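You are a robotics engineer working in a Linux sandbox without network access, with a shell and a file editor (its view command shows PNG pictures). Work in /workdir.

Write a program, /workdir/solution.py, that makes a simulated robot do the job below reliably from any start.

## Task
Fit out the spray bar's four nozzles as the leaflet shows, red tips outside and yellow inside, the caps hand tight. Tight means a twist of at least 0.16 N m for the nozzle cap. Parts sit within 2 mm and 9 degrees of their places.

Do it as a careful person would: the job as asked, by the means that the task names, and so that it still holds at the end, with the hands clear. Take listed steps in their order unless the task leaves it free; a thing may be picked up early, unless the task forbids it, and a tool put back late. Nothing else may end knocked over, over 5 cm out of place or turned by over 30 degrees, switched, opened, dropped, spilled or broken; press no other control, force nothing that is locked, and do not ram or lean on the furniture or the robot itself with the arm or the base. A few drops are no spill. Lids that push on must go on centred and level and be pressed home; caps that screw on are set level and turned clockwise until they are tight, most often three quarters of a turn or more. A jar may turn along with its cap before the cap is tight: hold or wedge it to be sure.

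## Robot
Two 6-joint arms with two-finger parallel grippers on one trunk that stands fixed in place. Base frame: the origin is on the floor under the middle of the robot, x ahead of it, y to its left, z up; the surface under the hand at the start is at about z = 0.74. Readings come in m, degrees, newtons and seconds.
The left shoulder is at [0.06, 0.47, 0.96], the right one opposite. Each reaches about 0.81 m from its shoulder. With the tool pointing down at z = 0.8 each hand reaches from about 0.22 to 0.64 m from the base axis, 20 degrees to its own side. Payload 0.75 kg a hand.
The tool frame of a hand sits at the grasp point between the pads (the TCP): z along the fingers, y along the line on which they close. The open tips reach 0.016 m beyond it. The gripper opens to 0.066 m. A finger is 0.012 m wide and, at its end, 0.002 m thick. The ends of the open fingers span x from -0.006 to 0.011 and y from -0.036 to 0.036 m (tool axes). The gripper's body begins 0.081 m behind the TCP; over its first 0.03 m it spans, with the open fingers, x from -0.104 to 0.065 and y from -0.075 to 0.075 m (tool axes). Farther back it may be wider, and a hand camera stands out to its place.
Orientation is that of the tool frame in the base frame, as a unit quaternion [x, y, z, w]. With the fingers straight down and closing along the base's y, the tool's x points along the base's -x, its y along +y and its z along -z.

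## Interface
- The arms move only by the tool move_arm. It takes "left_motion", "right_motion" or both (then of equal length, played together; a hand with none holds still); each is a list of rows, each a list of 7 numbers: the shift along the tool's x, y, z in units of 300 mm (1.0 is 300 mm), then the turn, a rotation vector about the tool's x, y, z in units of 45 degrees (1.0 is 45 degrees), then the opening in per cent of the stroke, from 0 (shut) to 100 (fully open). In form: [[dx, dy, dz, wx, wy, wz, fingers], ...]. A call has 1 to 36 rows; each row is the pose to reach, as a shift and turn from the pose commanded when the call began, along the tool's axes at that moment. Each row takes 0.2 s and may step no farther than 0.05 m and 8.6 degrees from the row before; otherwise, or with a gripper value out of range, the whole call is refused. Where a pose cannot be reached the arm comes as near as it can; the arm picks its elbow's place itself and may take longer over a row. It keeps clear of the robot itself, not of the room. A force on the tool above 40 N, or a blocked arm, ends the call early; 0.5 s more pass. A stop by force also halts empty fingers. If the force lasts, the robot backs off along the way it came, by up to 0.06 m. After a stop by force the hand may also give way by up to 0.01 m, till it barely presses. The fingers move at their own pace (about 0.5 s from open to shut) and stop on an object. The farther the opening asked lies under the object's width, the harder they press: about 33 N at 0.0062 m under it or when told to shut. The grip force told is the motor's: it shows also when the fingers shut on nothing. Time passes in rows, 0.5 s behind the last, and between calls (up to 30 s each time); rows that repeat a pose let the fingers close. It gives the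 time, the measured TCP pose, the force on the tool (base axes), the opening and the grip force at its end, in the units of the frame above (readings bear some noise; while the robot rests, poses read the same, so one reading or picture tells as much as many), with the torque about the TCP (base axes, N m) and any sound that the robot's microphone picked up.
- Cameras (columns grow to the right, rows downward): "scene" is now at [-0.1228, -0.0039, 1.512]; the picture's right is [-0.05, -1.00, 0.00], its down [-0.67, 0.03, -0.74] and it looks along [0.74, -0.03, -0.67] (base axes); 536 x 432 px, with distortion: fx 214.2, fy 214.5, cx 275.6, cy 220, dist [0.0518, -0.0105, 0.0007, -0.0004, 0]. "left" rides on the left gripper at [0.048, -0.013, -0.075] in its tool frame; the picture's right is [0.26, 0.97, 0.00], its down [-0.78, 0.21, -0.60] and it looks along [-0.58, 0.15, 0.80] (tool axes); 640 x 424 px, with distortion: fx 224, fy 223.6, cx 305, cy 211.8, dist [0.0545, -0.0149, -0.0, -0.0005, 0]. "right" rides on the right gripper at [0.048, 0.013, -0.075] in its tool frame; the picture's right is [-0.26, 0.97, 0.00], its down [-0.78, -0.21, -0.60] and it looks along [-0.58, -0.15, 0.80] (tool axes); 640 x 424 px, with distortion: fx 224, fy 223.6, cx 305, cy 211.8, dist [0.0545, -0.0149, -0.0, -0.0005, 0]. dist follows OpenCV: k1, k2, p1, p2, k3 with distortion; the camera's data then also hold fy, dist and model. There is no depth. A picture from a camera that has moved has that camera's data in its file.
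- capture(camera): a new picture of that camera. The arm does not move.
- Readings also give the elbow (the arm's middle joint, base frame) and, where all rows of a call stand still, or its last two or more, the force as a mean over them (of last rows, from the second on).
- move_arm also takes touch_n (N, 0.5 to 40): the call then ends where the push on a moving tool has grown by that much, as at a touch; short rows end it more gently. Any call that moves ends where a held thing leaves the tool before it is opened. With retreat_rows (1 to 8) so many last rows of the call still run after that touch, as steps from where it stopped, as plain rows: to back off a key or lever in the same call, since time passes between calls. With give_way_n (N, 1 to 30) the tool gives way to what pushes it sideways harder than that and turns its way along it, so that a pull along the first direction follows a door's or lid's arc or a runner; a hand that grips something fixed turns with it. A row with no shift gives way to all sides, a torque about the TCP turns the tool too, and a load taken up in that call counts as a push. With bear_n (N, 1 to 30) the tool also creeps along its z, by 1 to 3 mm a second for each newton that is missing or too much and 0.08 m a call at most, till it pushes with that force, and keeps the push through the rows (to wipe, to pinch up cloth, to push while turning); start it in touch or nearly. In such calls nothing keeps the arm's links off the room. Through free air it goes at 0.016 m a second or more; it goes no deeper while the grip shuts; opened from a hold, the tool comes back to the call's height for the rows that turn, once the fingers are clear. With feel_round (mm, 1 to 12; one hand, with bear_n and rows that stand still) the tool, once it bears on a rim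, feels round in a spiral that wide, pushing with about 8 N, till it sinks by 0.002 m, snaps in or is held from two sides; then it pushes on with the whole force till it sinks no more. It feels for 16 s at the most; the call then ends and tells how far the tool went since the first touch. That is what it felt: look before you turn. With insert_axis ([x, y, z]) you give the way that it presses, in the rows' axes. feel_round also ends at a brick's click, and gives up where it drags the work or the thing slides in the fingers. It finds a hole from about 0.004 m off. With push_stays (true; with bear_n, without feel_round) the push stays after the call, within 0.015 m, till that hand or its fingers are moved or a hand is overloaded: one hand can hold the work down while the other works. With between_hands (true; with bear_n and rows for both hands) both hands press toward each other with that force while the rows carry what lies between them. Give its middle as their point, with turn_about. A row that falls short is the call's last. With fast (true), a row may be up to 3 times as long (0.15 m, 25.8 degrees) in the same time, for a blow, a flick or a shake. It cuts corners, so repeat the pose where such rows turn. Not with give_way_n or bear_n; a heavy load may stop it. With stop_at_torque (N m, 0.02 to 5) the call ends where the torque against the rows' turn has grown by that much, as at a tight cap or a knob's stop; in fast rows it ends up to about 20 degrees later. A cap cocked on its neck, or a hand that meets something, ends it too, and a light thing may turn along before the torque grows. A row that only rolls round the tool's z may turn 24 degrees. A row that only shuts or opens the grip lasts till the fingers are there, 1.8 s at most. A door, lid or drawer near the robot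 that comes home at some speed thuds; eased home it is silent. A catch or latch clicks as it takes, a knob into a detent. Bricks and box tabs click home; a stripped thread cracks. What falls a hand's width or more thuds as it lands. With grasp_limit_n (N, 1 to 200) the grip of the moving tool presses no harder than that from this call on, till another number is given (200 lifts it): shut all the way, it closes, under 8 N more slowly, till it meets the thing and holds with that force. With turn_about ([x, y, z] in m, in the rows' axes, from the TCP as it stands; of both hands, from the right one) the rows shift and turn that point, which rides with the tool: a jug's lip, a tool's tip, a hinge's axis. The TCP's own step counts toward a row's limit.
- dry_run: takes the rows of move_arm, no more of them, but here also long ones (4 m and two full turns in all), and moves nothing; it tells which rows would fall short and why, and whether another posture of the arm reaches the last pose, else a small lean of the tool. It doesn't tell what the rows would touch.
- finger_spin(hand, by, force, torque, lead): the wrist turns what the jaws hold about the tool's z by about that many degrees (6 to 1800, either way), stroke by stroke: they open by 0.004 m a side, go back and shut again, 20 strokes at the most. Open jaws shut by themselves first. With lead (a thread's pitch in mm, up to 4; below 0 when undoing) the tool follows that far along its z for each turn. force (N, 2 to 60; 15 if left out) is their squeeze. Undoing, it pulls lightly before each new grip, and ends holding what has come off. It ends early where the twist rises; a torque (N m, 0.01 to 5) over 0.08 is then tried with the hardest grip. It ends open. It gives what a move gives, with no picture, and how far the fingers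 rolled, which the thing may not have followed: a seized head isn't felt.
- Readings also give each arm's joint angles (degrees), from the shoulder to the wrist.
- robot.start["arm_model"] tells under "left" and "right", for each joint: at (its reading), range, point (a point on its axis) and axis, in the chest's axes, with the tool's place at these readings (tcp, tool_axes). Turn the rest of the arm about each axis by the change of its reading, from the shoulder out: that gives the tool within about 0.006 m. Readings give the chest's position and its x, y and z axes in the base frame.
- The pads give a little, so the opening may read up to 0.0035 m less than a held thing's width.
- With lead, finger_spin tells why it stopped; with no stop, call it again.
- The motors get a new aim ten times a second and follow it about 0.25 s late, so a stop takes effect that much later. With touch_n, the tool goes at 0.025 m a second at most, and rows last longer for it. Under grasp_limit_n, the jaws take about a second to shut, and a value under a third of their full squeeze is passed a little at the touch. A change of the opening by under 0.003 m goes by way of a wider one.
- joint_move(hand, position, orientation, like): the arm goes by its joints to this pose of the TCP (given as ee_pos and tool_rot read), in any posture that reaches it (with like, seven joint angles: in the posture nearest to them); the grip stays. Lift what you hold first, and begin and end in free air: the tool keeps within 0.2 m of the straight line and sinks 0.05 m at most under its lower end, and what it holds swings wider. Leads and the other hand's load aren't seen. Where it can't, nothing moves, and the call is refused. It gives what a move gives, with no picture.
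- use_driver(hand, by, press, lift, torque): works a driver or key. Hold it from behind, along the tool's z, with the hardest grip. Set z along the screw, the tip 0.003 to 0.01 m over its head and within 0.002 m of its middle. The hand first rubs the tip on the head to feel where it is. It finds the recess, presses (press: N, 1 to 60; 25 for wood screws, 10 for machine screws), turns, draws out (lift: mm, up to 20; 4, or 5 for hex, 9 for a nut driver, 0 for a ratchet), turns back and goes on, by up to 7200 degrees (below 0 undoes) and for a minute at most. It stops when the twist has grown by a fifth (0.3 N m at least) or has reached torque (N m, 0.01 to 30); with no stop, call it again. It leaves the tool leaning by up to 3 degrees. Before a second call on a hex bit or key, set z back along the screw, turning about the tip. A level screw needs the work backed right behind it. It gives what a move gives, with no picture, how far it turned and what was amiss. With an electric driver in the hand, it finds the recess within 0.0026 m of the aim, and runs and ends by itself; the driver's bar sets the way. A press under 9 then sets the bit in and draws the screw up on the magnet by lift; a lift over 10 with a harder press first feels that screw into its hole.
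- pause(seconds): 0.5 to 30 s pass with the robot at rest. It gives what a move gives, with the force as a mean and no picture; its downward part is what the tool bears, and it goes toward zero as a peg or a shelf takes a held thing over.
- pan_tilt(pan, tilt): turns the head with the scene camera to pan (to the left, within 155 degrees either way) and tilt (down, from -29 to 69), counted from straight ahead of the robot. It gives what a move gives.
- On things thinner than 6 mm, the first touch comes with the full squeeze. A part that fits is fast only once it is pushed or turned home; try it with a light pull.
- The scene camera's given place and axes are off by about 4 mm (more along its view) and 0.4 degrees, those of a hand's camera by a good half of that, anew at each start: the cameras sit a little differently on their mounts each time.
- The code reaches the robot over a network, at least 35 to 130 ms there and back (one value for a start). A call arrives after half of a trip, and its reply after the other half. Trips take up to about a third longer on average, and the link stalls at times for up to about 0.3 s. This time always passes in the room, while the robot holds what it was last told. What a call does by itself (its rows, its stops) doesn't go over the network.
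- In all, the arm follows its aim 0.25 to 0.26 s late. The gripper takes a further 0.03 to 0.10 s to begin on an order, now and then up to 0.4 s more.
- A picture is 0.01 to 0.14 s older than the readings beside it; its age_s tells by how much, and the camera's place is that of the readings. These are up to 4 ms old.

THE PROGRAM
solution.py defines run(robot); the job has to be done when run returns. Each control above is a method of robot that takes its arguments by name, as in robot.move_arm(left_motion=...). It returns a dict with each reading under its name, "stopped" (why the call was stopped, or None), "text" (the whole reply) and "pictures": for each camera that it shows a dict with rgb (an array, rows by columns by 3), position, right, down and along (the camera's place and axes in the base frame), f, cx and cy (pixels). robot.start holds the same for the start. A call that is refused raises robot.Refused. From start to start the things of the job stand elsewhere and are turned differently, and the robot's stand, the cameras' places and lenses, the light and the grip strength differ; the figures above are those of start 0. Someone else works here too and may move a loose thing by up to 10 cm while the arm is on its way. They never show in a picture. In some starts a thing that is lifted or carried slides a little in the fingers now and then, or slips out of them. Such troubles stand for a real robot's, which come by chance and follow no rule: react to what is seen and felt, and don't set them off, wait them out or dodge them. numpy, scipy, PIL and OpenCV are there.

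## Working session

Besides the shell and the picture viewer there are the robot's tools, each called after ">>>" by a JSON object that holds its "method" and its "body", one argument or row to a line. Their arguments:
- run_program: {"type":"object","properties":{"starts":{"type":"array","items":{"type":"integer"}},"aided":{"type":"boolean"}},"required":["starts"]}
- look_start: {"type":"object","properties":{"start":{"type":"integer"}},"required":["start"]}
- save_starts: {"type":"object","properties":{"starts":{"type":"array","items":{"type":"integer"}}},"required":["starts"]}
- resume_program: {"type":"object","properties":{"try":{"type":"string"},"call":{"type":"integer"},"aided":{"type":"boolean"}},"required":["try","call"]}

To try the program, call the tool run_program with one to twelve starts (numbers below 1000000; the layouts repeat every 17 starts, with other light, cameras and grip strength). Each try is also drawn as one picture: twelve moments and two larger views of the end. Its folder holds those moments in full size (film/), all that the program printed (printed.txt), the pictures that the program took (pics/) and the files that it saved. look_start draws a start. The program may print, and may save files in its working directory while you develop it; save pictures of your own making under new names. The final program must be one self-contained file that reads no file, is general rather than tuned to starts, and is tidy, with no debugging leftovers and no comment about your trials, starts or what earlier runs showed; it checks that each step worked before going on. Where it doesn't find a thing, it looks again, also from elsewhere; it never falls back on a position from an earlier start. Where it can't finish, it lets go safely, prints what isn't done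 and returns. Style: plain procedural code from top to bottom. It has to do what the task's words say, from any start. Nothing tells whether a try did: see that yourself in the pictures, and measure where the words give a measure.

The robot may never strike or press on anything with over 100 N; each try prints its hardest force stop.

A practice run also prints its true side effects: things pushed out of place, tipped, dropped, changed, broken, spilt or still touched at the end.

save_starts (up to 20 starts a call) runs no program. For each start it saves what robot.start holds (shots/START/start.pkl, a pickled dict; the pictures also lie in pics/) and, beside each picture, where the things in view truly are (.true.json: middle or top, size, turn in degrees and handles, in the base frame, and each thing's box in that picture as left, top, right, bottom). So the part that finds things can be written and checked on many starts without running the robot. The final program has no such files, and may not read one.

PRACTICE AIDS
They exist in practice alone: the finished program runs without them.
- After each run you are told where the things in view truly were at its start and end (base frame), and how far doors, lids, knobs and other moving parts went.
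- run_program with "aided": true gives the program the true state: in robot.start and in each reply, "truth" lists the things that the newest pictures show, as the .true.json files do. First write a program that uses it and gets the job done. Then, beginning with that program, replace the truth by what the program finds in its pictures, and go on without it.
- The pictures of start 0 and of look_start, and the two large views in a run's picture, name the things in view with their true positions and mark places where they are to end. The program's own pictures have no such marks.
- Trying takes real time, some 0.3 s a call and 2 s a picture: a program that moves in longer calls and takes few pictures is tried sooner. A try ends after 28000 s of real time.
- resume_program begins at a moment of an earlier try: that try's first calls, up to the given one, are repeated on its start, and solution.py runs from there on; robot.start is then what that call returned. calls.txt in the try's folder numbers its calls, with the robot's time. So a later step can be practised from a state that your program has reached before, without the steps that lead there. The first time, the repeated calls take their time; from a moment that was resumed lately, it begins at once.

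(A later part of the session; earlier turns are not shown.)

```bash
cd /workdir && cat src/05_dev.py src/10_base.py src/40_motion.py
```

```text
import os, pickle, time  #dev
LOG = []  #dev
def note(*words):  #dev
    with np.printoptions(precision=2, suppress=True, linewidth=200):  #dev
        print(*[round(float(w), 2) if isinstance(w, (float, np.floating)) else w for w in words], flush=True, **({"file": open("notes.txt", "a")} if "/runs/" in os.getcwd() else {}))  #dev
def trace(world, arm, kind, reply, view=None, **more):  #dev
    world["calls"] = world.get("calls", 0) + 1  #dev
    world["time"] = reply.get("time", world.get("time"))  #dev
    entry = dict(kind=kind, call=world["calls"], hand=arm["hand"], reply={k: v for k, v in reply.items() if k != "pictures"}, **{k: np.copy(arm[k]) for k in ("q", "aim", "way", "width")}, **more)  #dev
    if view is not None:  #dev
        world["shots"] = view["n"] = entry["n"] = world.get("shots", 0) + 1  #dev
        entry["view"] = {k: v for k, v in view.items() if k not in ("smooth", "free")}  #dev
    if reply.get("stopped"): note("STOPPED", reply["time"], reply["stopped"])  #dev
    LOG.append(entry)  #dev
    with open("log.pkl", "ab") as f: pickle.dump(entry, f)  #dev
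def keep(world, name):  #dev
    pickle.dump({k: v for k, v in world.items() if k != "robot"}, open(name + ".pkl", "wb"))  #dev
def true(near, radius=14):  #dev
    found = [t for t in LOG[-1]["reply"].get("truth", []) if "spray bar" not in t["name"] and length(np.array(t.get("centre", [9, 9])[:2]) * 1000 - near[:2]) < radius]  #dev
    return "T:" + ";".join("%s %d,%d,%d t%d y%d" % (t["name"].replace("nozzle ", "").replace("swirl ", "")[:3], *np.rint(np.array(t["centre"]) * 1000), t["tilt"], t["yaw"]) for t in found)  #dev
"""Fit out the spray bar: strainers, swirl cores, tips, then caps screwed hand tight.

Lengths are in mm, joint angles in radians, and poses are 4 x 4 matrices in the base frame.
"""
import cv2
import numpy as np
from scipy.linalg import block_diag
from scipy.spatial import ConvexHull
from scipy.spatial.transform import Rotation

HANDS = ("left", "right")
SIDE = {"left": 1.0, "right": -1.0}
JOINTS = [0, 1, 3, 4, 5, 6]  # the third of the seven readings is no joint
X, Y, Z = np.eye(3)
STROKE = 66.0
FINGERTIP = np.array([3.4, 0.0, 16.0])  # middle of the fingers' ends, in the tool frame
UPPER_ARM, FOREARM, WRIST_TO_TOOL, ELBOW_SET = 305.8, 300.0, 200.0, 0.1958
TABLE_TOP = 740.0



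# ---------------------------------------------------------------- geometry

def unit(v):
    return v / np.maximum(np.linalg.norm(v, axis=-1, keepdims=True), 1e-12)


def length(v):
    return float(np.linalg.norm(v))


def angle_between(a, b):
    return float(np.degrees(np.arccos(np.clip(unit(a) @ unit(b), -1, 1))))


def rotation(vector):
    return cv2.Rodrigues(np.asarray(vector, float))[0]


def rotation_vector(matrix):
    return Rotation.from_matrix(matrix).as_rotvec()


def turn(axis, degrees):
    return rotation(np.radians(degrees) * axis)


def pose(position=(0, 0, 0), axes=None):
    result = np.eye(4)
    result[:3, 3] = position
    if axes is not None:
        result[:3, :3] = axes
    return result


def inverse(frame):
    return pose(-frame[:3, 3] @ frame[:3, :3], frame[:3, :3].T)


def apply(frame, points):
    return np.asarray(points) @ frame[:3, :3].T + frame[:3, 3]


def shifted(frame, shift):
    return pose(frame[:3, 3] + shift, frame[:3, :3])


def squared_up(matrix):
    u, _, vt = np.linalg.svd(matrix)
    return u @ vt


# ---------------------------------------------------------------- kinematics

def forward(arm, q):
    """The tool's pose at these joint angles, and its Jacobian."""
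    frame, points, axes = np.eye(4), [], []
    for axis, point, change in zip(arm["axes"], arm["points"], q - arm["at"]):
        points.append(apply(frame, point))
        axes.append(frame[:3, :3] @ axis)
        step = rotation(axis * change)
        frame = frame @ pose(point - step @ point, step)
    frame = frame @ arm["tool"]
    axes = np.array(axes)
    return frame, np.vstack([np.cross(axes, frame[:3, 3] - np.array(points)).T, axes.T])


def refine_joints(arm, tool, q):
    """The joint angles close to q that give this tool pose."""
    scale = np.array([1, 1, 1, 200, 200, 200])
    for _ in range(12):
        frame, jacobian = forward(arm, q)
        error = scale * np.r_[tool[:3, 3] - frame[:3, 3],
                              rotation_vector(tool[:3, :3] @ frame[:3, :3].T)]
        if length(error) < 0.01:
            break
        jacobian = jacobian * scale[:, None]
        q = q + np.linalg.solve(jacobian.T @ jacobian + 40 * np.eye(6), jacobian.T @ error)
    return q


def camera_pose(picture):
    axes = np.c_[picture["right"], picture["down"], picture["along"]]
    return pose(1000 * np.array(picture["position"]), squared_up(axes))


def tool_pose(reply, hand):
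    return pose(1000 * np.array(reply[hand + "_ee_pos"]),
                Rotation.from_quat(reply[hand + "_tool_rot"]).as_matrix())


def make_arm(start, hand):
    """An arm's geometry, the corrections to it that pictures will tell, and its state."""
    model = start["arm_model"][hand]
    chest = pose(1000 * np.array(start["chest position"]), np.array(start["chest axes"]).T)
    tool = chest @ pose(1000 * np.array(model["tcp"]), squared_up(np.array(model["tool_axes"]).T))
    at = np.radians(model["at"])[JOINTS]
    arm = {
        "hand": hand, "at": at, "tool": tool,
        "limits": np.radians(model["range"])[JOINTS],
        "points": apply(chest, 1000 * np.array(model["point"])[JOINTS]),
        "axes": unit(np.array(model["axis"])[JOINTS] @ chest[:3, :3].T),
        "camera": inverse(tool @ pose(FINGERTIP)) @ camera_pose(start["pictures"][hand]),
        "base": np.eye(4), "offsets": np.zeros(6), "end": pose(FINGERTIP),
        "q": at.copy(), "aim": tool_pose(start, hand), "way": np.zeros(6), "sag": 0.0,
        "width": 1000 * start[hand + "_grip_width"], "opening": STROKE, "load": None,
    }
    arm["signs"] = np.sign(forward(arm, np.zeros(6))[1][3:].sum(axis=0))
    return arm


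def grip_pose(arm, q=None):
    """Where the middle between the fingers' ends truly is, with the tool's axes."""
    q = arm["q"] if q is None else q
    return arm["base"] @ forward(arm, q + arm["offsets"])[0] @ arm["end"]


def true_camera(arm, q):
    return grip_pose(arm, q) @ arm["camera"]


def hand_axes(heading, lean):
    """Fingers down and closing level, the camera toward the heading, the tips leaning that way."""
    return turn(Z, heading) @ turn(Y, -lean) @ np.diag([1.0, -1.0, -1.0])


def bearing(arm, point):
    reach = point - arm["points"][1]
    return float(np.degrees(np.arctan2(reach[1], reach[0])))


def solve_joints(arm, grip):
    """The joint readings that put the fingers' ends at this pose, or None if out of reach."""
    tool = inverse(arm["base"]) @ grip @ inverse(arm["end"])
    wrist = apply(tool, -WRIST_TO_TOOL * Z) - arm["points"][1]
    cosine = (wrist @ wrist - UPPER_ARM ** 2 - FOREARM ** 2) / (2 * UPPER_ARM * FOREARM)
    if abs(cosine) > 0.99:
        return None
    bend, waist = np.arccos(cosine), np.arctan2(wrist[1], wrist[0])
    shoulder = (np.arctan2(length(wrist[:2]), wrist[2]) - ELBOW_SET
                - np.arctan2(FOREARM * np.sin(bend), UPPER_ARM + FOREARM * cosine))
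    rest = (rotation(waist * Z) @ rotation((shoulder + bend + ELBOW_SET) * Y)).T @ tool[:3, :3]
    q = np.array([waist, shoulder, bend + ELBOW_SET, np.arctan2(rest[1, 2], rest[0, 2]),
                  np.arccos(np.clip(rest[2, 2], -1, 1)), np.arctan2(rest[2, 1], -rest[2, 0])])
    return refine_joints(arm, tool, q * arm["signs"]) - arm["offsets"]


def ease(arm, q):
    """Degrees by which a posture keeps from joint limits, a straight elbow and a straight wrist."""
    if q is None:
        return -1.0
    return float(np.degrees(min((q - arm["limits"][:, 0]).min(), (arm["limits"][:, 1] - q).min(),
                                0.5 * (q[2] - 0.5), q[4] - 0.2, 2.6 - q[2])))


# ---------------------------------------------------------------- motion

CLEAR_HEIGHT = TABLE_TOP + 112
BOARD_TO_LEAFLET = 165.0


def take_readings(world, reply):
    for hand, arm in world["arms"].items():
        rough = np.radians(reply[hand + "_joint angles"])[JOINTS]
        arm["q"] = refine_joints(arm, tool_pose(reply, hand), rough)
        arm["width"] = 1000 * reply[hand + "_grip_width"]


def between(start, end, shift_step, turn_step):
    """Evenly spaced poses that lead from one pose to another."""
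    shift, swing = end[:3, 3] - start[:3, 3], rotation_vector(end[:3, :3] @ start[:3, :3].T)
    count = int(np.ceil(max(1, length(shift) / shift_step, length(swing) / turn_step)))
    return [pose(start[:3, 3] + part * shift, rotation(part * swing) @ start[:3, :3])
            for part in np.arange(1, count + 1) / count]


def send(world, arm, aims, opening, **options):
    """Command these tool poses, one after the other."""
    arm["opening"] = arm["opening"] if opening is None else float(opening)
    aims = [aim for ends in zip([arm["aim"], *aims], aims) for aim in between(*ends, 48, 0.145)]
    for first in range(0, len(aims), 36):
        batch = aims[first:first + 36]
        rows = [[*(step[:3, 3] / 300).round(8).tolist(),
                 *(np.degrees(rotation_vector(step[:3, :3])) / 45).round(8).tolist(),
                 100 * arm["opening"] / STROKE] for step in inverse(arm["aim"]) @ np.array(batch)]
        reply = world["robot"].move_arm(**{arm["hand"] + "_motion": rows}, **options)
        take_readings(world, reply)
        arm["aim"] = tool_pose(reply, arm["hand"]) if reply["stopped"] else batch[-1]
        trace(world, arm, "move", reply, options=options)  #dev
        if reply["stopped"] and "stop_at_torque" in options:
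            break
        if reply["stopped"]:
            raise RuntimeError(f"the {arm['hand']} arm was stopped: {reply['stopped']}")
    return reply


def set_fingers(world, arm, opening, **options):
    send(world, arm, [arm["aim"]], opening, **options)


def lag(arm, q):
    """A joint's aim less its angle, by friction and sag; it depends on the way it last turned."""
    reach = length((apply(forward(arm, q)[0], -WRIST_TO_TOOL * Z) - arm["points"][1])[:2])
    friction = np.array([0.12, 0.0018 * reach, 0.43, 0.17, 0.17, 0.17])
    return np.radians(arm["way"] * friction - [0, 0.33 + friction[1] + arm["sag"], 0.45, 0, 0.05, 0])


def drive(world, arm, path, opening=None, sinking=False, **options):
    """Take the arm through these joint angles, each aim leading by the joint's lag."""
    if any(q is None for q in path):
        raise RuntimeError(f"a pose is out of the {arm['hand']} arm's reach")
    aims = []
    for previous, q in zip([arm["q"], *path], path):
        arm["way"] = np.clip(0.7 * arm["way"] + 1500 * (q - previous), -1, 1)
        arm["way"][1] = 1 if sinking else arm["way"][1]
        aims.append(forward(arm, q + lag(arm, q))[0])
    return send(world, arm, aims, opening, **options)


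def steering(arm, point):
    """Turns of the shoulder and the wrist that shift a point of the hand by 1 mm along each axis."""
    tool, jacobian = forward(arm, arm["q"] + arm["offsets"])
    lever = apply(tool @ arm["end"], point) - tool[:3, 3]
    rows = np.vstack([jacobian[:3] + np.cross(jacobian[3:].T, lever).T, jacobian[5]])
    turns = np.zeros((6, 3))
    turns[[1, 3, 4, 5]] = np.linalg.inv(rows[:, [1, 3, 4, 5]])[:, :3]
    return turns.T


def nudge(world, arm, point, shifts):
    """Take a point of the hand through small shifts. The shoulder, which sticks, never rises."""
    turns = steering(arm, point)
    steps = np.asarray(shifts) @ turns
    steps -= np.outer(np.minimum(steps[:, 1], 0) / turns[2, 1], turns[2])
    drive(world, arm, list(arm["q"] + steps), sinking=steps[-1, 1] > 0.0003)


def straight_path(arm, start, end, pace):
    """Joint angles along the straight way between two poses of the fingers' ends."""
    path = [solve_joints(arm, grip) for grip in between(start, end, pace, 0.08)]
    return [q for q in path if q is not None] or [arm["q"]]


def glide(world, arm, grip, opening=None, pace=15.0, **options):
    return drive(world, arm, straight_path(arm, grip_pose(arm), grip, pace), opening, **options)


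def kept_clear(world, arm, q):
    """The posture q, with the hand moved above the bar's height and in front of the leaflet."""
    wall = np.inf if world["board"] is None else world["board"][0, 3] + BOARD_TO_LEAFLET
    for _ in range(2):
        corners = apply(grip_pose(arm, q), np.vstack([np.zeros(3), *HAND_BODY]))
        shift = min(0, wall - corners[:, 0].max()) * X + max(0, CLEAR_HEIGHT - corners[:, 2].min()) * Z
        rows = forward(arm, q)[1][:3, :3]
        q = q + np.r_[np.linalg.solve(rows.T @ rows + 900 * np.eye(3), rows.T @ shift), 0, 0, 0]
    return q


def travel(world, arm, grip, opening=None):
    """Go up, over everything on the board, and straight down to this pose."""
    if solve_joints(arm, grip) is None:
        raise RuntimeError(f"a pose is out of the {arm['hand']} arm's reach")
    here, arm["sag"] = grip_pose(arm), 0.0
    leave, arrive = (shifted(end, max(0.0, CLEAR_HEIGHT - end[2, 3]) * Z) for end in (here, grip))
    rise, descent = straight_path(arm, here, leave, 20), straight_path(arm, grip, arrive, 20)[::-1]
    change = descent[0] - rise[-1]
    ways = [kept_clear(world, arm, rise[-1] + part * change) for part in np.linspace(0, 1, 13)]
    steps = [inverse(forward(arm, a)[0]) @ forward(arm, b)[0] for a, b in zip(ways, ways[1:])]
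    rows = np.cumsum([0] + [max(length(step[:3, 3]) / 28, length(rotation_vector(step[:3, :3])) / 0.09)
                            for step in steps])
    marks = np.linspace(0, rows[-1], int(rows[-1]) + 2)[1:-1]
    over = np.transpose([np.interp(marks, rows, joint) for joint in np.transpose(ways)])
    return drive(world, arm, [*rise, *over, *descent, solve_joints(arm, grip)], opening)


def settle(world, arm, goal, point=np.zeros(3), tolerance=1.0):
    """Bring a point of the hand down to the goal in small steps; gives the error that is left."""
    for tries_left in range(5, -1, -1):
        error = goal - apply(grip_pose(arm), point)
        if arm["way"][1] > 0.95:
            lead = refine_joints(arm, arm["aim"], arm["q"]) - arm["q"] - lag(arm, arm["q"])
            arm["sag"] = np.clip(arm["sag"] - np.degrees(lead[1]), -0.4, 0.5)
        if not tries_left or (length(error[:2]) < tolerance and error[2] > -1):
            world["settles"] = 5 - tries_left  #dev
            return error
        overshoot = np.clip(0.7 - 0.15 * error[2], 0.7, 2.3)
        count = 1 + int(length(error) / 3)
        nudge(world, arm, point, np.outer(np.arange(1, count + 1) / count, error + overshoot * Z))


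def park(world, arm):
    """Go to the arm's own side, out of the other arm's way."""
    place = pose((330, 480 * SIDE[arm["hand"]], 960), hand_axes(180, 0))
    if length((grip_pose(arm) - place)[:3, 3]) > 40:
        travel(world, arm, place)


def make_way(world, arm):
    for other in world["arms"].values():
        if other is not arm:
            park(world, other)


def reset_aim(world, arm):
    """Give the arm, which is in free air, an aim that is known exactly."""
    aim = forward(arm, arm["q"] + lag(arm, arm["q"]))[0]
    reply = world["robot"].joint_move(
        hand=arm["hand"], position=(aim[:3, 3] / 1000).tolist(),
        orientation=Rotation.from_matrix(aim[:3, :3]).as_quat().tolist(),
        like=np.degrees(np.insert(arm["q"], 2, 0.0)).tolist())
    arm["aim"] = aim
    world["calls"] += 1  #dev
    take_readings(world, reply)
```

```bash
cd /workdir && cat src/20_shapes.py src/25_models.py src/30_edges.py
```

```text
# ---------------------------------------------------------------- shapes
# A shape is a set of convex solids with sample points along their edges. An edge's tone gives the
# ways in which the (logarithmic) colour may change across it, from the inside to the outside.

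TONES = {
    "dark": [(0.33, 0.33, 0.33)] * 2, "bright": [(-0.33, -0.33, -0.33)] * 2,
    "green": [(1.0, -1.0, 0.0)] * 2, "red": [(-0.6, 0.6, 0.0)] * 2,
    "yellow": [(-0.5, -0.35, 0.55)] * 2, "blue": [(0.6, 0.0, -0.6)] * 2,
    "brass": [(-0.3, -0.4, 0.7), (-0.4, 0.0, 0.0)], "grey": [(0.1, 1.25, -0.35), (-0.55, 0.6, -1.0)],
}


def circle(radius, count=24):
    angles = 2 * np.pi * np.arange(count) / count
    return radius * np.c_[np.cos(angles), np.sin(angles)]


def prism(corners, low, high, tone, place=np.eye(4), spacing=2.0):
    """A convex polygon (corners anticlockwise) drawn out along z."""
    corners = np.c_[corners, np.zeros(len(corners))]
    following = np.roll(corners, -1, axis=0)
    normals = unit(np.cross(following - corners, Z))
    rows = []
    for a, b, normal, before in zip(corners, following, normals, np.roll(normals, 1, axis=0)):
        for start, end, other in ((a + low * Z, b + low * Z, -Z), (a + high * Z, b + high * Z, Z),
                                  (a + low * Z, a + high * Z, before)):
            count = max(1, round(length(end - start) / spacing))
            rows += [(start + (end - start) * (k + 0.5) / count, unit(end - start),
                      unit(normal + other), normal, other) for k in range(count)]
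    rows = np.array(rows) @ place[:3, :3].T
    rows[:, 0] += place[:3, 3]
    faces = np.vstack([normals, -Z, Z]) @ place[:3, :3].T
    levels = np.r_[(normals * corners).sum(axis=1), -low, high] + faces @ place[:3, 3]
    return {"rows": rows, "tone": tone, "faces": faces, "levels": levels}


def cylinder(radius, low, high, tone, place=np.eye(4)):
    return prism(circle(1.006 * radius), low, high, tone, place)


def box(x0, x1, y0, y1, low, high, tone, spacing=3.0):
    return prism([(x0, y0), (x1, y0), (x1, y1), (x0, y1)], low, high, tone, spacing=spacing)


def ring(radius, height, tone, place=np.eye(4)):
    """A circle that shows on a face, such as the mouth of a hole."""
    out = np.c_[circle(1.0), np.zeros(24)]
    up = np.tile(Z, (24, 1))
    rows = np.stack([radius * out + height * Z, np.cross(up, out), out, up, -up], axis=1)
    rows = rows @ place[:3, :3].T
    rows[:, 0] += place[:3, 3]
    return {"rows": rows, "tone": tone}


def line(start, end, outward, tone):
    count = round(length(np.subtract(end, start)))
    rows = [(point, unit(np.subtract(end, start)), outward, Z, -Z)
            for point in np.linspace(start, end, count + 1)[1:-1]]
    return {"rows": np.array(rows, float), "tone": tone}


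def shape(*pieces):
    drawn = [piece for piece in pieces if piece["tone"]]
    counts = [len(piece["rows"]) for piece in drawn]
    return {
        "rows": np.concatenate([piece["rows"] for piece in drawn]),
        "tone": np.repeat([piece["tone"] for piece in drawn], counts),
        "colour": np.repeat([TONES[piece["tone"]] for piece in drawn], counts, axis=0),
        "painted": np.repeat(["faces" not in piece for piece in drawn], counts),
        "solids": [piece for piece in pieces if "faces" in piece],
    }


def entry_along(solid, eye, rays):
    """How far along each ray it enters the solid (infinite where it misses)."""
    room = solid["levels"] - solid["faces"] @ eye
    speed = rays @ solid["faces"].T
    reach = room / np.where(np.abs(speed) < 1e-9, 1e-9, speed)
    enters = np.where(speed < -1e-9, reach, 0).max(axis=1)
    leaves = np.where(speed < -1e-9, np.inf, reach).min(axis=1)
    return np.where(enters < leaves, enters, np.inf)


def outline(model, eye):
    """The edge samples that stand out from this viewpoint, and their outward directions."""
    points, tangents, outward, first, second = model["rows"].transpose(1, 0, 2)
    rays = points - eye
    chosen = np.flatnonzero((first * rays).sum(axis=1) * (second * rays).sum(axis=1) < 0)
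    rays, painted = rays[chosen], model["painted"][chosen]
    across = unit(np.cross(tangents[chosen], rays))
    across *= np.sign((across * outward[chosen]).sum(axis=1))[:, None]
    near = 1 - 0.5 / np.linalg.norm(rays, axis=1)
    seen = ~painted | (np.abs((first[chosen] * unit(rays)).sum(axis=1)) > 0.3)
    for solid in model["solids"]:
        alike = ~painted & (model["tone"][chosen] == solid["tone"])
        entry = entry_along(solid, eye, rays + 0.7 * alike[:, None] * across)
        seen &= np.where(alike, np.isinf(entry), entry > near)
    return chosen[seen], across[seen]


# ---------------------------------------------------------------- the things, as measured
# The board's frame has its origin in the middle of its top, and the bar's on the board under its
# tee. A part's frame is in its middle, with z the way that is up when it is fitted.

BOARD_HALF, BOARD_THICK = np.array([150.0, 320.0]), 14.0
BAR_ON_BOARD = pose((74.4, 0, 0))
NECKS = [pose((0, y, 55)) for y in (135, 45, -45, -135)]
BORE = 8.0
HOLDERS = [pose((-15.3, 75 + 58 * k, 0)) for k in range(4)]

BOARD = shape(
    box(-150, 150, -320, 320, -BOARD_THICK, 0, "green", 10.0),
    box(48.5, 60.5, -161.5, 161.5, 0, 9.3, "dark"),
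    *[box(48.5, 101.5, low, low + 11.5, 0, 9.3, "dark") for low in (-161.5, 150)],
    *[box(90, 101.5, low, low + 20, 0, 9.3, "dark") for low in (-150, 130)],
    *[ring(3, 10, "bright", pose((x, y, 0))) for x in (54.5, 95.5) for y in (-155.5, 155.5)],
    *[ring(5.5, 10.5, "dark", holder) for holder in HOLDERS],
    *[cylinder(8.2, 0, 10.5, None, holder) for holder in HOLDERS],
    *[box(61, 89, neck[1, 3] - 14, neck[1, 3] + 14, 0, 55, None) for neck in NECKS],
    box(67, 83, -135, 135, 10, 26, None), box(65, 120, -10, 10, 8, 28, None))

NECK = shape(box(-14, 14, -14, 14, -46, -25, "dark", 1.5), cylinder(10.5, -16, 0, "dark"),
             cylinder(12, -25, -17, None), ring(BORE, 0, "dark"))

BAR = shape(
    *[box(-14, 14, neck[1, 3] - 14, neck[1, 3] + 14, 9, 30, "dark") for neck in NECKS],
    *[cylinder(10.5, -16, 0, "dark", neck) for neck in NECKS],
    *[cylinder(12, -25, -17, None, neck) for neck in NECKS],
    box(-10.3, 10.3, -10.3, 10.3, 8.7, 28.3, "brass"), box(5, 45, -10, 10, 8, 28, None),
    cylinder(8, -135, 135, None, pose((0, 0, 18), turn(X, 90))))

PARTS = {
    "strainer": shape(cylinder(7.5, 10, 12, "bright"), ring(3.3, 12, "dark"),
                      cylinder(4.7, -9.5, 10, "grey"), cylinder(5.1, -12, -9.5, "bright")),
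    "core": shape(prism(circle(7.5, 6), -4, 4, "brass")),
    **{colour: shape(cylinder(7.4, -7.5, -4, colour), cylinder(5.6, -4, 4.5, colour),
                     cylinder(4, 4.5, 7, colour)) for colour in ("red", "yellow", "blue")},
    "cap": shape(cylinder(15, -9, 9, "grey"), ring(5.8, 9, "dark"),
                 ring(11.3, 9, "dark", pose(axes=turn(X, 180)))),
}

RADII = {kind: 15.0 if kind == "cap" else 7.5 for kind in PARTS}

# Corners of a finger: y counts outward from its pad, and z back from its end.
FINGER_END = np.array([(5.24, 0, 0), (-5.24, 0, 0)])
FINGER_HULL = np.array([(4.6, 0, 0), (-4.6, 0, 0), (-36, 9.4, -71), (15, 8, -75), (5.5, 36, -37),
                        (20, 50, -60), (-36, 70, -75), (20, 70, -75)])

# Corners of the convex pieces of a hand, from the middle between the fingers' ends.
FINGER = np.array([(5.3, 0, 0), (-5.3, 0, 0), (5.3, 2.5, 0), (-5.3, 2, 0), (9.2, 14.4, -25),
                   (-36, 0, -80), (-36, 30, -80), (18, 0, -80), (18, 40, -80)])
HAND_BODY = [np.array([(x, y, z) for x in xs for y in (-half, half) for z in (front, -135)], float)
             for xs, half, front in (((-40, 25), 76, -92), ((20, 63), 36, -90), ((-108, -30), 26, -116))]


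def on_finger(points, width, side):
    return (np.asarray(points) + Y * width / 2) * (1, side, 1)


def finger_edges(width):
    lines = []
    for side in (-1, 1):
        front, back, inner, outer = on_finger([*FINGER_END, (-15.85, 2.89, -30), (9.2, 14.4, -25)],
                                              width, side)
        lines += [line(front, back, Z, "dark"), line(back, inner, -side * Y, "dark"),
                  line(front, outer, Z, "dark")]
    return shape(*lines)


# ---------------------------------------------------------------- pictures

def project(lens, points):
    """Pixels of points given in the camera's own frame."""
    fx, fy, cx, cy, k1, k2, p1, p2, k3 = lens
    depth = np.maximum(points[..., 2], 1.0)
    x, y = points[..., 0] / depth, points[..., 1] / depth
    r2 = np.minimum(x * x + y * y, 4.0)
    radial = 1 + r2 * (k1 + r2 * (k2 + r2 * k3))
    inside = r2 < 4.0
    u = x * radial + inside * (2 * p1 * x * y + p2 * (r2 + 2 * x * x))
    v = y * radial + inside * (2 * p2 * x * y + p1 * (r2 + 2 * y * y))
    return np.stack([fx * u + cx, fy * v + cy], axis=-1)


def pixels_of(view, points):
    return project(view["lens"], apply(inverse(view["camera"]), points))


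def rays_of(view, pixels):
    fx, fy, cx, cy = view["lens"][:4]
    matrix = np.array([[fx, 0, cx], [0, fy, cy], [0, 0, 1]])
    flat = cv2.undistortPoints(np.reshape(pixels, (-1, 1, 2)).astype(float), matrix,
                               view["lens"][4:])[:, 0]
    return unit(np.c_[flat, np.ones(len(flat))]) @ view["camera"][:3, :3].T


def sample(image, pixels):
    """The image's values at an (n, m, 2) array of pixels."""
    return cv2.remap(image, pixels.astype(np.float32), None, cv2.INTER_LINEAR)


def is_free(view, pixels):
    """Which pixels lie in the picture and clear of the fingers."""
    rows, columns = view["free"].shape
    u = np.clip(np.rint(pixels[..., 0]), 0, columns - 1).astype(int)
    v = np.clip(np.rint(pixels[..., 1]), 0, rows - 1).astype(int)
    return view["free"][v, u] > 0


def strongest(change, colour, steps, favour):
    """Place, strength and index of the best edge along each row of colour changes."""
    strength = (colour @ change.transpose(0, 2, 1)).max(axis=1)
    before, middle, after = strength[:, :-2], strength[:, 1:-1], strength[:, 2:]
    peaks = np.where((middle >= before) & (middle > after), np.maximum(middle, 0), 0)
    best = np.arange(len(peaks)), (peaks * favour).argmax(axis=1)
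    bend = np.minimum(before[best] - 2 * middle[best] + after[best], -1e-6)
    offset = steps[best[1]] + np.clip(0.25 * (before[best] - after[best]) / bend, -0.25, 0.25)
    return offset, np.where((peaks * favour)[best] > 0, peaks[best], 0), best[1]


def match_edges(view, model, place, reach, screens=()):
    """Search the picture across the model's outline, up to reach pixels either way.

    Gives the edge points, how many pixels each moves outward per mm of shift, the offsets at
    which edges were found, and how clear these are (0 to 1). Screens are (solid, pose) pairs
    that may stand in front.
    """
    eye = view["camera"][:3, 3]
    chosen, across = outline(model, apply(inverse(place), eye))
    points = apply(place, model["rows"][chosen, 0])
    keep = is_free(view, pixels_of(view, points))
    for solid, frame in screens:
        keep &= entry_along(solid, apply(inverse(frame), eye), (points - eye) @ frame[:3, :3]) > 0.98
    chosen, points, across = chosen[keep], points[keep], across[keep] @ place[:3, :3].T
    if not len(chosen):
        return {"points": points, "slope": points, "offset": np.zeros(0), "clear": np.zeros(0),
                "chosen": chosen}
    spread = pixels_of(view, points[:, None] + 0.05 * np.vstack([np.zeros(3), np.eye(3)]))
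    pixels, per_mm = spread[:, 0], (spread[:, 1:] - spread[:, :1]) / 0.05
    along = unit(np.einsum("nk,nkp->np", model["rows"][chosen, 1] @ place[:3, :3].T, per_mm))
    normal = along[:, ::-1] * (1, -1)
    normal *= np.sign(np.einsum("nk,nkp,np->n", across, per_mm, normal))[:, None]
    steps = np.arange(-reach - 1.5, reach + 1.51, 0.5)
    line = pixels[:, None] + steps[:, None] * normal[:, None]
    profile = 25 + sum(sample(view["smooth"], line + side * along[:, None]) / 3.0
                       for side in (-1, 0, 1))
    change, level = profile[:, 4:] - profile[:, :-4], profile[:, 2:-2]
    colour, steps = model["colour"][chosen], steps[3:-3]
    rough, _, best = strongest(change / level, colour, steps, np.exp(-0.7 * (steps / reach) ** 2))
    level = level[np.arange(len(best)), best + 1][:, None]
    offset, strength, _ = strongest(change / level, colour, steps,
                                    np.abs(steps - rough[:, None]) < 1.3)
    clear = np.clip((strength - 0.03) / 0.12, 0, 1)
    clear *= is_free(view, pixels + offset[:, None] * normal)
    return {"points": points, "slope": np.einsum("nkp,np->nk", per_mm, normal), "offset": offset,
            "clear": clear, "chosen": chosen}


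def twist_rows(match, centre):
    """Pixels that each edge moves for a shift and a small turn about the centre."""
    return np.c_[match["slope"], np.cross(match["points"] - centre, match["slope"])]


def robust_step(rows, offsets, clear, state, spread, tolerance):
    """The step that best explains the offsets, with state kept to about its spread."""
    prior = np.diag(1.0 / np.asarray(spread, float) ** 2)
    step = np.zeros(rows.shape[1])
    for scale in tolerance * np.array([3, 2, 1.4, 1, 1, 1]):
        weight = clear / (1 + ((offsets - rows @ step) / scale) ** 2) ** 2
        step = np.linalg.solve((rows.T * weight) @ rows + prior,
                               rows.T @ (weight * offsets) - prior @ state)
    return step


def agreement(match, tolerance=1.0):
    return match["clear"] * np.exp(-0.5 * (match["offset"] / tolerance) ** 2)


def joined(matches):
    return {key: np.concatenate([match[key] for match in matches]) for key in matches[0]}


def fit_pose(views, model, place, spread, reaches, screens=()):
    """Move the model, by about spread (shift, then turn), till its outline fits the pictures.

    Of several pictures each has a little play, as its camera's place is not known exactly.
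    """
    spread = np.maximum(np.r_[spread, [0.5 * (len(views) > 1)] * 3 * len(views)], 1e-6)
    state = np.zeros(len(spread))
    for reach in reaches:
        matches = [match_edges(view, model, shifted(place, play), reach, screens)
                   for view, play in zip(views, state[6:].reshape(-1, 3))]
        match = joined(matches)
        rows = np.c_[twist_rows(match, place[:3, 3]), block_diag(*[m["slope"] for m in matches])]
        step = robust_step(rows, match["offset"], match["clear"], state, spread, reach / 3)
        match["offset"] = match["offset"] - rows @ step
        state += step
        place = pose(place[:3, 3] + step[:3], rotation(step[3:6]) @ place[:3, :3])
    return place, match


def share_seen(match):
    tolerance = np.hypot(0.55, 0.4 * np.linalg.norm(match["slope"], axis=1))
    return agreement(match, tolerance).sum() / (len(match["offset"]) + 3)


def best_fit(views, model, guesses, spread, reaches, screens=()):
    """The best of the fits from these poses, and the share of its outline that was seen."""
    for stage, kept in ((reaches[:2], 5), (reaches[1:], 1)):
        fits = [fit_pose(views, model, guess, spread, stage, screens) for guess in guesses]
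        fits = sorted(fits, key=lambda fit: -share_seen(fit[1]))[:kept]
        guesses = [place for place, _ in fits]
    return guesses[0], share_seen(fits[0][1])
```

```bash
cd /workdir && cat src/50_looking.py src/60_finding.py
```

```text
# ---------------------------------------------------------------- looking and calibrating

def make_view(picture):
    free = np.zeros(picture["rgb"].shape[:2], np.uint8)
    free[3:-3, 3:-3] = 1
    return {"smooth": cv2.GaussianBlur(np.asarray(picture["rgb"], np.uint8), (0, 0), 0.7),
            "lens": np.r_[picture["f"], picture["fy"], picture["cx"], picture["cy"], picture["dist"]],
            "camera": camera_pose(picture), "free": free}


def mask_fingers(arm, view, margin=5):
    view["free"][3:-3, 3:-3] = 1
    for side in (-1, 1):
        corners = apply(inverse(arm["camera"]), on_finger(FINGER_HULL, view["width"], side))
        hull = cv2.convexHull(np.rint(project(view["lens"], corners)).astype(np.int32))
        cv2.fillConvexPoly(view["free"], hull, 0)
        cv2.polylines(view["free"], [hull], True, 0, margin)


def look(world, arm):
    """A picture from this hand, placed by the arm's readings."""
    reply = world["robot"].capture(camera=arm["hand"])
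    view = make_view(reply["pictures"][arm["hand"]])
    view.update(hand=arm["hand"], q=arm["q"], width=arm["width"], camera=true_camera(arm, arm["q"]))
    mask_fingers(arm, view)
    trace(world, arm, "look", reply, view=view)  #dev
    return view


def find_board(world):
    """The board's pose from the head camera: the greenest rectangle of its size."""
    view = make_view(world["robot"].capture(camera="scene")["pictures"]["scene"])
    world["calls"] += 1  #dev
    height, step = TABLE_TOP + BOARD_THICK, 4.0
    grid = np.stack([*np.mgrid[100:900:step, -700:700:step], np.full((200, 350), height)], axis=-1)
    colours = np.log(10.0 + sample(view["smooth"], pixels_of(view, grid)))
    green = np.clip(colours[..., 1] - colours[..., 0], -0.3, 0.3).astype(np.float32)
    offsets = np.stack([*np.mgrid[-55:56, -95:96], np.zeros((111, 191))], axis=-1) * step
    found = []
    for yaw in range(-12, 13):
        beyond = (np.abs((offsets @ turn(Z, yaw))[..., :2]) - BOARD_HALF).max(axis=-1)
        pattern = (-np.sign(beyond) * (np.abs(beyond) < 25)).astype(np.float32)
        scores = cv2.filter2D(green, -1, pattern / np.abs(pattern).sum())
        best = np.unravel_index(scores.argmax(), scores.shape)
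        found.append((scores[best], pose(grid[best], turn(Z, yaw))))
    score, board = max(found, key=lambda item: item[0])
    note("board", score, board[:3, 3], board[1, 0])  #dev
    if score < 0.03:
        raise RuntimeError("the board was not seen")
    return board


def calibrate_fingers(arm, views):
    """Find where the hand's camera sits from where it sees the ends of the open fingers."""
    blend = {"smooth": sum(view["smooth"] / np.float32(len(views)) for view in views),
             "lens": views[0]["lens"], "camera": arm["camera"],
             "free": np.ones_like(views[0]["free"])}
    guesses = [pose((x, y, z)) for x in (-4, 0, 4) for y in (-4, 0, 4) for z in (-5, 0, 5)]
    place, score = best_fit([blend], finger_edges(np.median([view["width"] for view in views])),
                            guesses, [3, 3, 3, 0, 0, 0], (10, 6, 3, 2))
    note("fingers", arm["hand"], place[:3, 3], score)  #dev
    if score < 0.6:
        raise RuntimeError("the fingers were not seen")
    arm["camera"] = inverse(place) @ arm["camera"]
    for view in views:
        mask_fingers(arm, view)


def arm_rows(arm, q, match):
    """Pixels that edges move with errors in the arm's base, its joints and its hand."""
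    tool, jacobian = forward(arm, q + arm["offsets"])
    grip = grip_pose(arm, q)
    return -np.c_[twist_rows(match, arm["points"][1]), twist_rows(match, tool[:3, 3]) @ jacobian,
                  twist_rows(match, grip[:3, 3]) @ block_diag(grip[:3, :3], grip[:3, :3])]


def calibrate_arms(world, views):
    """Fit the errors in each arm's geometry, and the board's place, to the pictures."""
    state, board = np.zeros(39), world["board"]
    spread = ([1.5] * 3 + [0.01] * 3 + [0.05] * 6 + [1] * 3 + [0.005] * 3) * 2 + [4, 4, 0.01]
    for reach in (36, 24, 14, 9, 6, 4, 3, 3, None):
        for arm, errors in zip(world["arms"].values(), state[:36].reshape(2, 6, 3)):
            shoulder = arm["points"][1]
            arm["base"] = pose(shoulder + errors[0], rotation(errors[1])) @ pose(-shoulder)
            arm["offsets"] = errors[2:4].flatten()
            arm["end"] = pose(FINGERTIP + errors[4], rotation(errors[5]))
        world["board"] = pose(board[:3, 3] + (*state[36:38], 0),
                              rotation(state[38] * Z) @ board[:3, :3])
        world["bar"] = world["board"] @ BAR_ON_BOARD
        if reach is None:
            break
        rows, matches = [], []
        for view in views:
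            arm, column = world["arms"][view["hand"]], 18 * HANDS.index(view["hand"])
            view["camera"] = true_camera(arm, view["q"])
            for model, place in ((BOARD, world["board"]), (BAR, world["bar"])):
                match = match_edges(view, model, place, reach)
                match["clear"] *= (reach < 10) | (model["tone"][match["chosen"]] == "green")
                block = np.zeros((len(match["offset"]), len(state)))
                block[:, column:column + 18] = arm_rows(arm, view["q"], match)
                block[:, 36:] = twist_rows(match, world["board"][:3, 3])[:, [0, 1, 5]]
                rows.append(block)
                matches.append(match)
        match = joined(matches)
        state += robust_step(np.vstack(rows), match["offset"], 0.6 / reach * match["clear"], state,
                             spread, reach / 3)
    note("calibration", (state * (([1] * 3 + [57.3] * 9 + [1] * 3 + [57.3] * 3) * 2 + [1, 1, 57.3])).round(1), agreement(match, 2).mean(), agreement(match, .7).mean())  #dev
    if agreement(match, 2).mean() < 0.35:
        raise RuntimeError("the pictures do not fit the board")


def place_camera(world, view):
    """Correct the camera's pose by the edges of the board and the bar."""
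    state = np.zeros(6)
    for reach in (6, 3, 2):
        eye = view["camera"][:3, 3]
        matches = [match_edges(view, BOARD, world["board"], reach),
                   match_edges(view, BAR, world["bar"], reach)]
        match = joined(matches)
        step = robust_step(-twist_rows(match, eye), match["offset"], 0.3 * match["clear"], state,
                           [1.2] * 3 + [0.004] * 3, reach / 3)
        state += step
        view["camera"] = pose(eye + step[:3], rotation(step[3:]) @ view["camera"][:3, :3])
    view["fit"] = state * [1, 1, 1, 57.3, 57.3, 57.3], agreement(match).sum()  #dev


def sight(world, arm):
    """A picture placed by the board and the bar, with the way from it to the arm's own reckoning."""
    view = look(world, arm)
    place_camera(world, view)
    view["to_arm"] = true_camera(arm, view["q"]) @ inverse(view["camera"])
    return view


def viewpoint(arm, point, preferred, lean=30.0):
    """An easy pose with the fingers' ends at the point, its heading near the preferred one."""
    choices = []
    for heading in range(0, 360, 15):
        grip = pose(point, hand_axes(preferred + heading, lean))
        room = length((apply(grip, (-60, 0, -130)) - arm["points"][1])[:2])
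        if room > 190 and ease(arm, solve_joints(arm, grip)) > 8:
            choices.append((min(heading, 360 - heading), grip))
    return min(choices, key=lambda choice: choice[0])[1] if choices else None


def survey(world, arm):
    """Pictures of this arm's side of the table from many postures."""
    views, side = [], SIDE[arm["hand"]]
    for x, height, swing, across in ((-185, 125, 40, (-110, 10, 130, 250, 370)),
                                     (-60, 150, 180, (420, 300, 180)),
                                     (40, 125, -35, (420, 290, 160, 40)),
                                     (-70, 125, -30, (-100, 20, 170))):
        for y in across:
            point = np.array([world["board"][0, 3] + x, side * y, TABLE_TOP + height])
            reach = (point - arm["points"][1]) * (1, 1, 0)
            point += unit(reach) * max(0.0, 260 - length(reach))
            grip = viewpoint(arm, point, bearing(arm, point) + side * swing)
            if grip is not None:
                travel(world, arm, grip, STROKE)
                views.append(look(world, arm))
    park(world, arm)
    return views


# ---------------------------------------------------------------- finding the parts

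CELL = 1.5

# What marks a part in a map from above: the map's height over the ground, a mix of its colours,
# the size of the spot, the radius at which the spot has ended, and its least strength.
CUES = [
    (("red",), 6, (1, -1.3, 0.3), 2.5, 13, 0.15),
    (("blue",), 6, (-0.5, -0.5, 1), 2.5, 13, 0.15),
    (("yellow", "core"), 6, (0.3, 0.7, -1), 2.5, 13, 0.1),
    (("cap",), 6, (0.3, -1.3, 1), 6, 23, 0.015),
    (("strainer",), 24, (-0.33, -0.33, -0.33), 1, 5.5, 0.15),
    (("strainer",), 6, (0.53, -0.53, 1), 2.5, 16, 0.12),
]


def on_board(world, points):
    return apply(inverse(world["board"]), points)


def ground(world, points, margin=0.0):
    """The height of the board or the table under these points."""
    over = (np.abs(on_board(world, points)[..., :2]) < BOARD_HALF + margin).all(axis=-1)
    return TABLE_TOP + BOARD_THICK * over


def board_screen(world):
    return [(BOARD["solids"][0], world["board"])]


def depth_below(kind, axes):
    """How far a part that is turned like this reaches down from its middle."""
    return -(PARTS[kind]["rows"][:, 0] @ axes[2]).min()


def half_height(kind):
    return depth_below(kind, np.eye(3))


def tilt_of(place):
    return angle_between(place[:3, 2], Z)


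def colour_map(views, grid):
    """The mean logarithmic colour that the pictures show at these points, and how many do."""
    total, weights, counts = 0.0, 1e-6, 0
    for view in views:
        pixels, rays = pixels_of(view, grid), grid - view["camera"][:3, 3]
        distance = np.linalg.norm(rays, axis=-1)
        seen = is_free(view, pixels) & (rays[..., 2] < -0.6 * distance)
        weight = (seen * (200 / distance) ** 3)[..., None]
        total = total + weight * np.log(15.0 + sample(view["smooth"], pixels))
        weights, counts = weights + weight, counts + seen
    return (total / weights).astype(np.float32), counts


def spots(values, size, radius, least):
    """The cells that stand out from nearly all of a ring around them, strongest first."""
    cells = np.stack(np.indices(values.shape)[::-1], axis=-1)
    fine = cv2.GaussianBlur(values, (0, 0), min(size, 2) / CELL)
    around = np.sort([sample(fine, cells + offset) for offset in circle(radius / CELL, 12)], axis=0)
    strength = cv2.GaussianBlur(values, (0, 0), size / CELL) - around[-3]
    strength = cv2.GaussianBlur(strength, (0, 0), 0.5 * size / CELL)
    peaks = np.argwhere((strength == cv2.dilate(strength, np.ones((13, 13)))) & (strength > least))
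    return sorted(map(tuple, peaks), key=lambda peak: -strength[peak])


def resting_poses(kind, point):
    """Ways in which a part may stand, lean or lie on this point."""
    places = []
    for tilt, count in ((0, 1), (40, 6), (90, 12), (140, 6), (180, 1)):
        for azimuth in np.arange(count) * 360 / count:
            axes = turn(Z, azimuth) @ turn(Y, tilt) @ turn(Z, 30 * (tilt + azimuth / 360 >= 90.5))
            places.append(pose(point + depth_below(kind, axes) * Z, axes))
    return places


def nearest_views(views, point, count):
    seeing = [view for view in views if is_free(view, pixels_of(view, point))]
    return sorted(seeing, key=lambda view: length(view["camera"][:3, 3] - point))[:count]


def make_part(kind, place, score):
    if kind == "core" and place[2, 2] < 0:  # a core is the same either way up
        place = place @ pose(axes=turn(X, 180))
    return {"kind": kind, "place": place, "score": score, "inspected": False}


def identify(world, views, kinds, point):
    """The part of one of these kinds that best explains what the pictures show on this point."""
    parts = [make_part(kind, *best_fit(views, PARTS[kind], resting_poses(kind, point),
                                       [3, 3, 2, 0.2, 0.2, 0.2], (6, 4, 3, 2), board_screen(world)))
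             for kind in kinds]
    world.setdefault("tried", []).append(("/".join("%s %.2f t%d" % (p["kind"][:3], p["score"], tilt_of(p["place"])) for p in parts), max(p["score"] for p in parts), point))  #dev
    return max(parts, key=lambda part: part["score"])


def find_parts(world, views):
    """The loose parts that the pictures show."""
    cells = np.stack(np.mgrid[-196:170:CELL, -600:560:CELL], axis=-1)
    grid = apply(world["board"], np.dstack([cells, np.zeros(cells.shape[:2])]))
    grid[..., 2] = ground(world, grid, 1.0)
    maps = {height: colour_map(views, grid + height * Z) for height in (6, 24)}
    covered = cv2.erode(np.uint8(maps[6][1] >= 2), np.ones((11, 11))) > 0
    covered &= (np.abs(cells - BAR_ON_BOARD[:2, 3]) > (24, 158)).any(axis=-1)
    for holder in HOLDERS:
        covered &= np.linalg.norm(cells - holder[:2, 3], axis=-1) > 11
    parts = []
    for kinds, height, mix, size, edge, least in CUES:
        for cell in spots(maps[height][0] @ np.float32(mix), size, edge, least):
            taken = any(length((part["place"][:3, 3] - grid[cell])[:2]) < RADII[part["kind"]] + 4
                        for part in parts)
            if covered[cell] and not taken:
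                part = identify(world, nearest_views(views, grid[cell] + 6 * Z, 6), kinds, grid[cell])
                if part["score"] > 0.47:
                    parts.append(part)
    return parts


def take_stock(world):
    """Look the table over with both hands: calibrate the arms, find the board and the parts."""
    make_way(world, None)
    world["board"], views = find_board(world), []
    for arm in world["arms"].values():
        own = survey(world, arm)
        calibrate_fingers(arm, own)
        views += own
    calibrate_arms(world, views)
    for view in views:
        place_camera(world, view)
    world["parts"] = find_parts(world, views)
    note("parts", *["%s %.2f t%d" % (p["kind"][:3], p["score"], tilt_of(p["place"])) for p in world["parts"]])  #dev


def views_around(world, arm, point, heading):
    """Close, slanting pictures of a point from the sides that the arm can reach."""
    views = []
    for side in heading + np.arange(0, 360, 90):
        for lean in (-15, 0, 15, 30):
            axes = hand_axes(side, lean)
            line_of_sight = axes @ unit(np.array([-0.3, 0.0, 1.0]))
            eye = point + line_of_sight * (point[2] - CLEAR_HEIGHT - 80) / -line_of_sight[2]
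            grip = pose(eye - axes @ arm["camera"][:3, 3], axes)
            grip[2, 3] = max(grip[2, 3], CLEAR_HEIGHT)
            if ease(arm, solve_joints(arm, grip)) > 4 and headroom(world, arm, grip, STROKE) > 0:
                travel(world, arm, grip, STROKE)
                views.append(sight(world, arm))
                break
    return views


def inspect(world, arm, part):
    """Find from close by how a part stands or lies."""
    centre, axis = part["place"][:3, 3], part["place"][:3, 2]
    views = views_around(world, arm, centre, np.degrees(np.arctan2(axis[1], axis[0])) + 20)
    point = np.r_[centre[:2], ground(world, centre)]
    part.update(identify(world, views, [part["kind"]], point), inspected=True)
    note("  inspect", part["kind"], [v["n"] for v in views], part["score"], part["place"][:3, 3], "tilt", tilt_of(part["place"]), part["place"][:3, 2], true(centre))  #dev
    if part["score"] < 0.45:
        raise RuntimeError(f"a {part['kind']} is not where it was")
```

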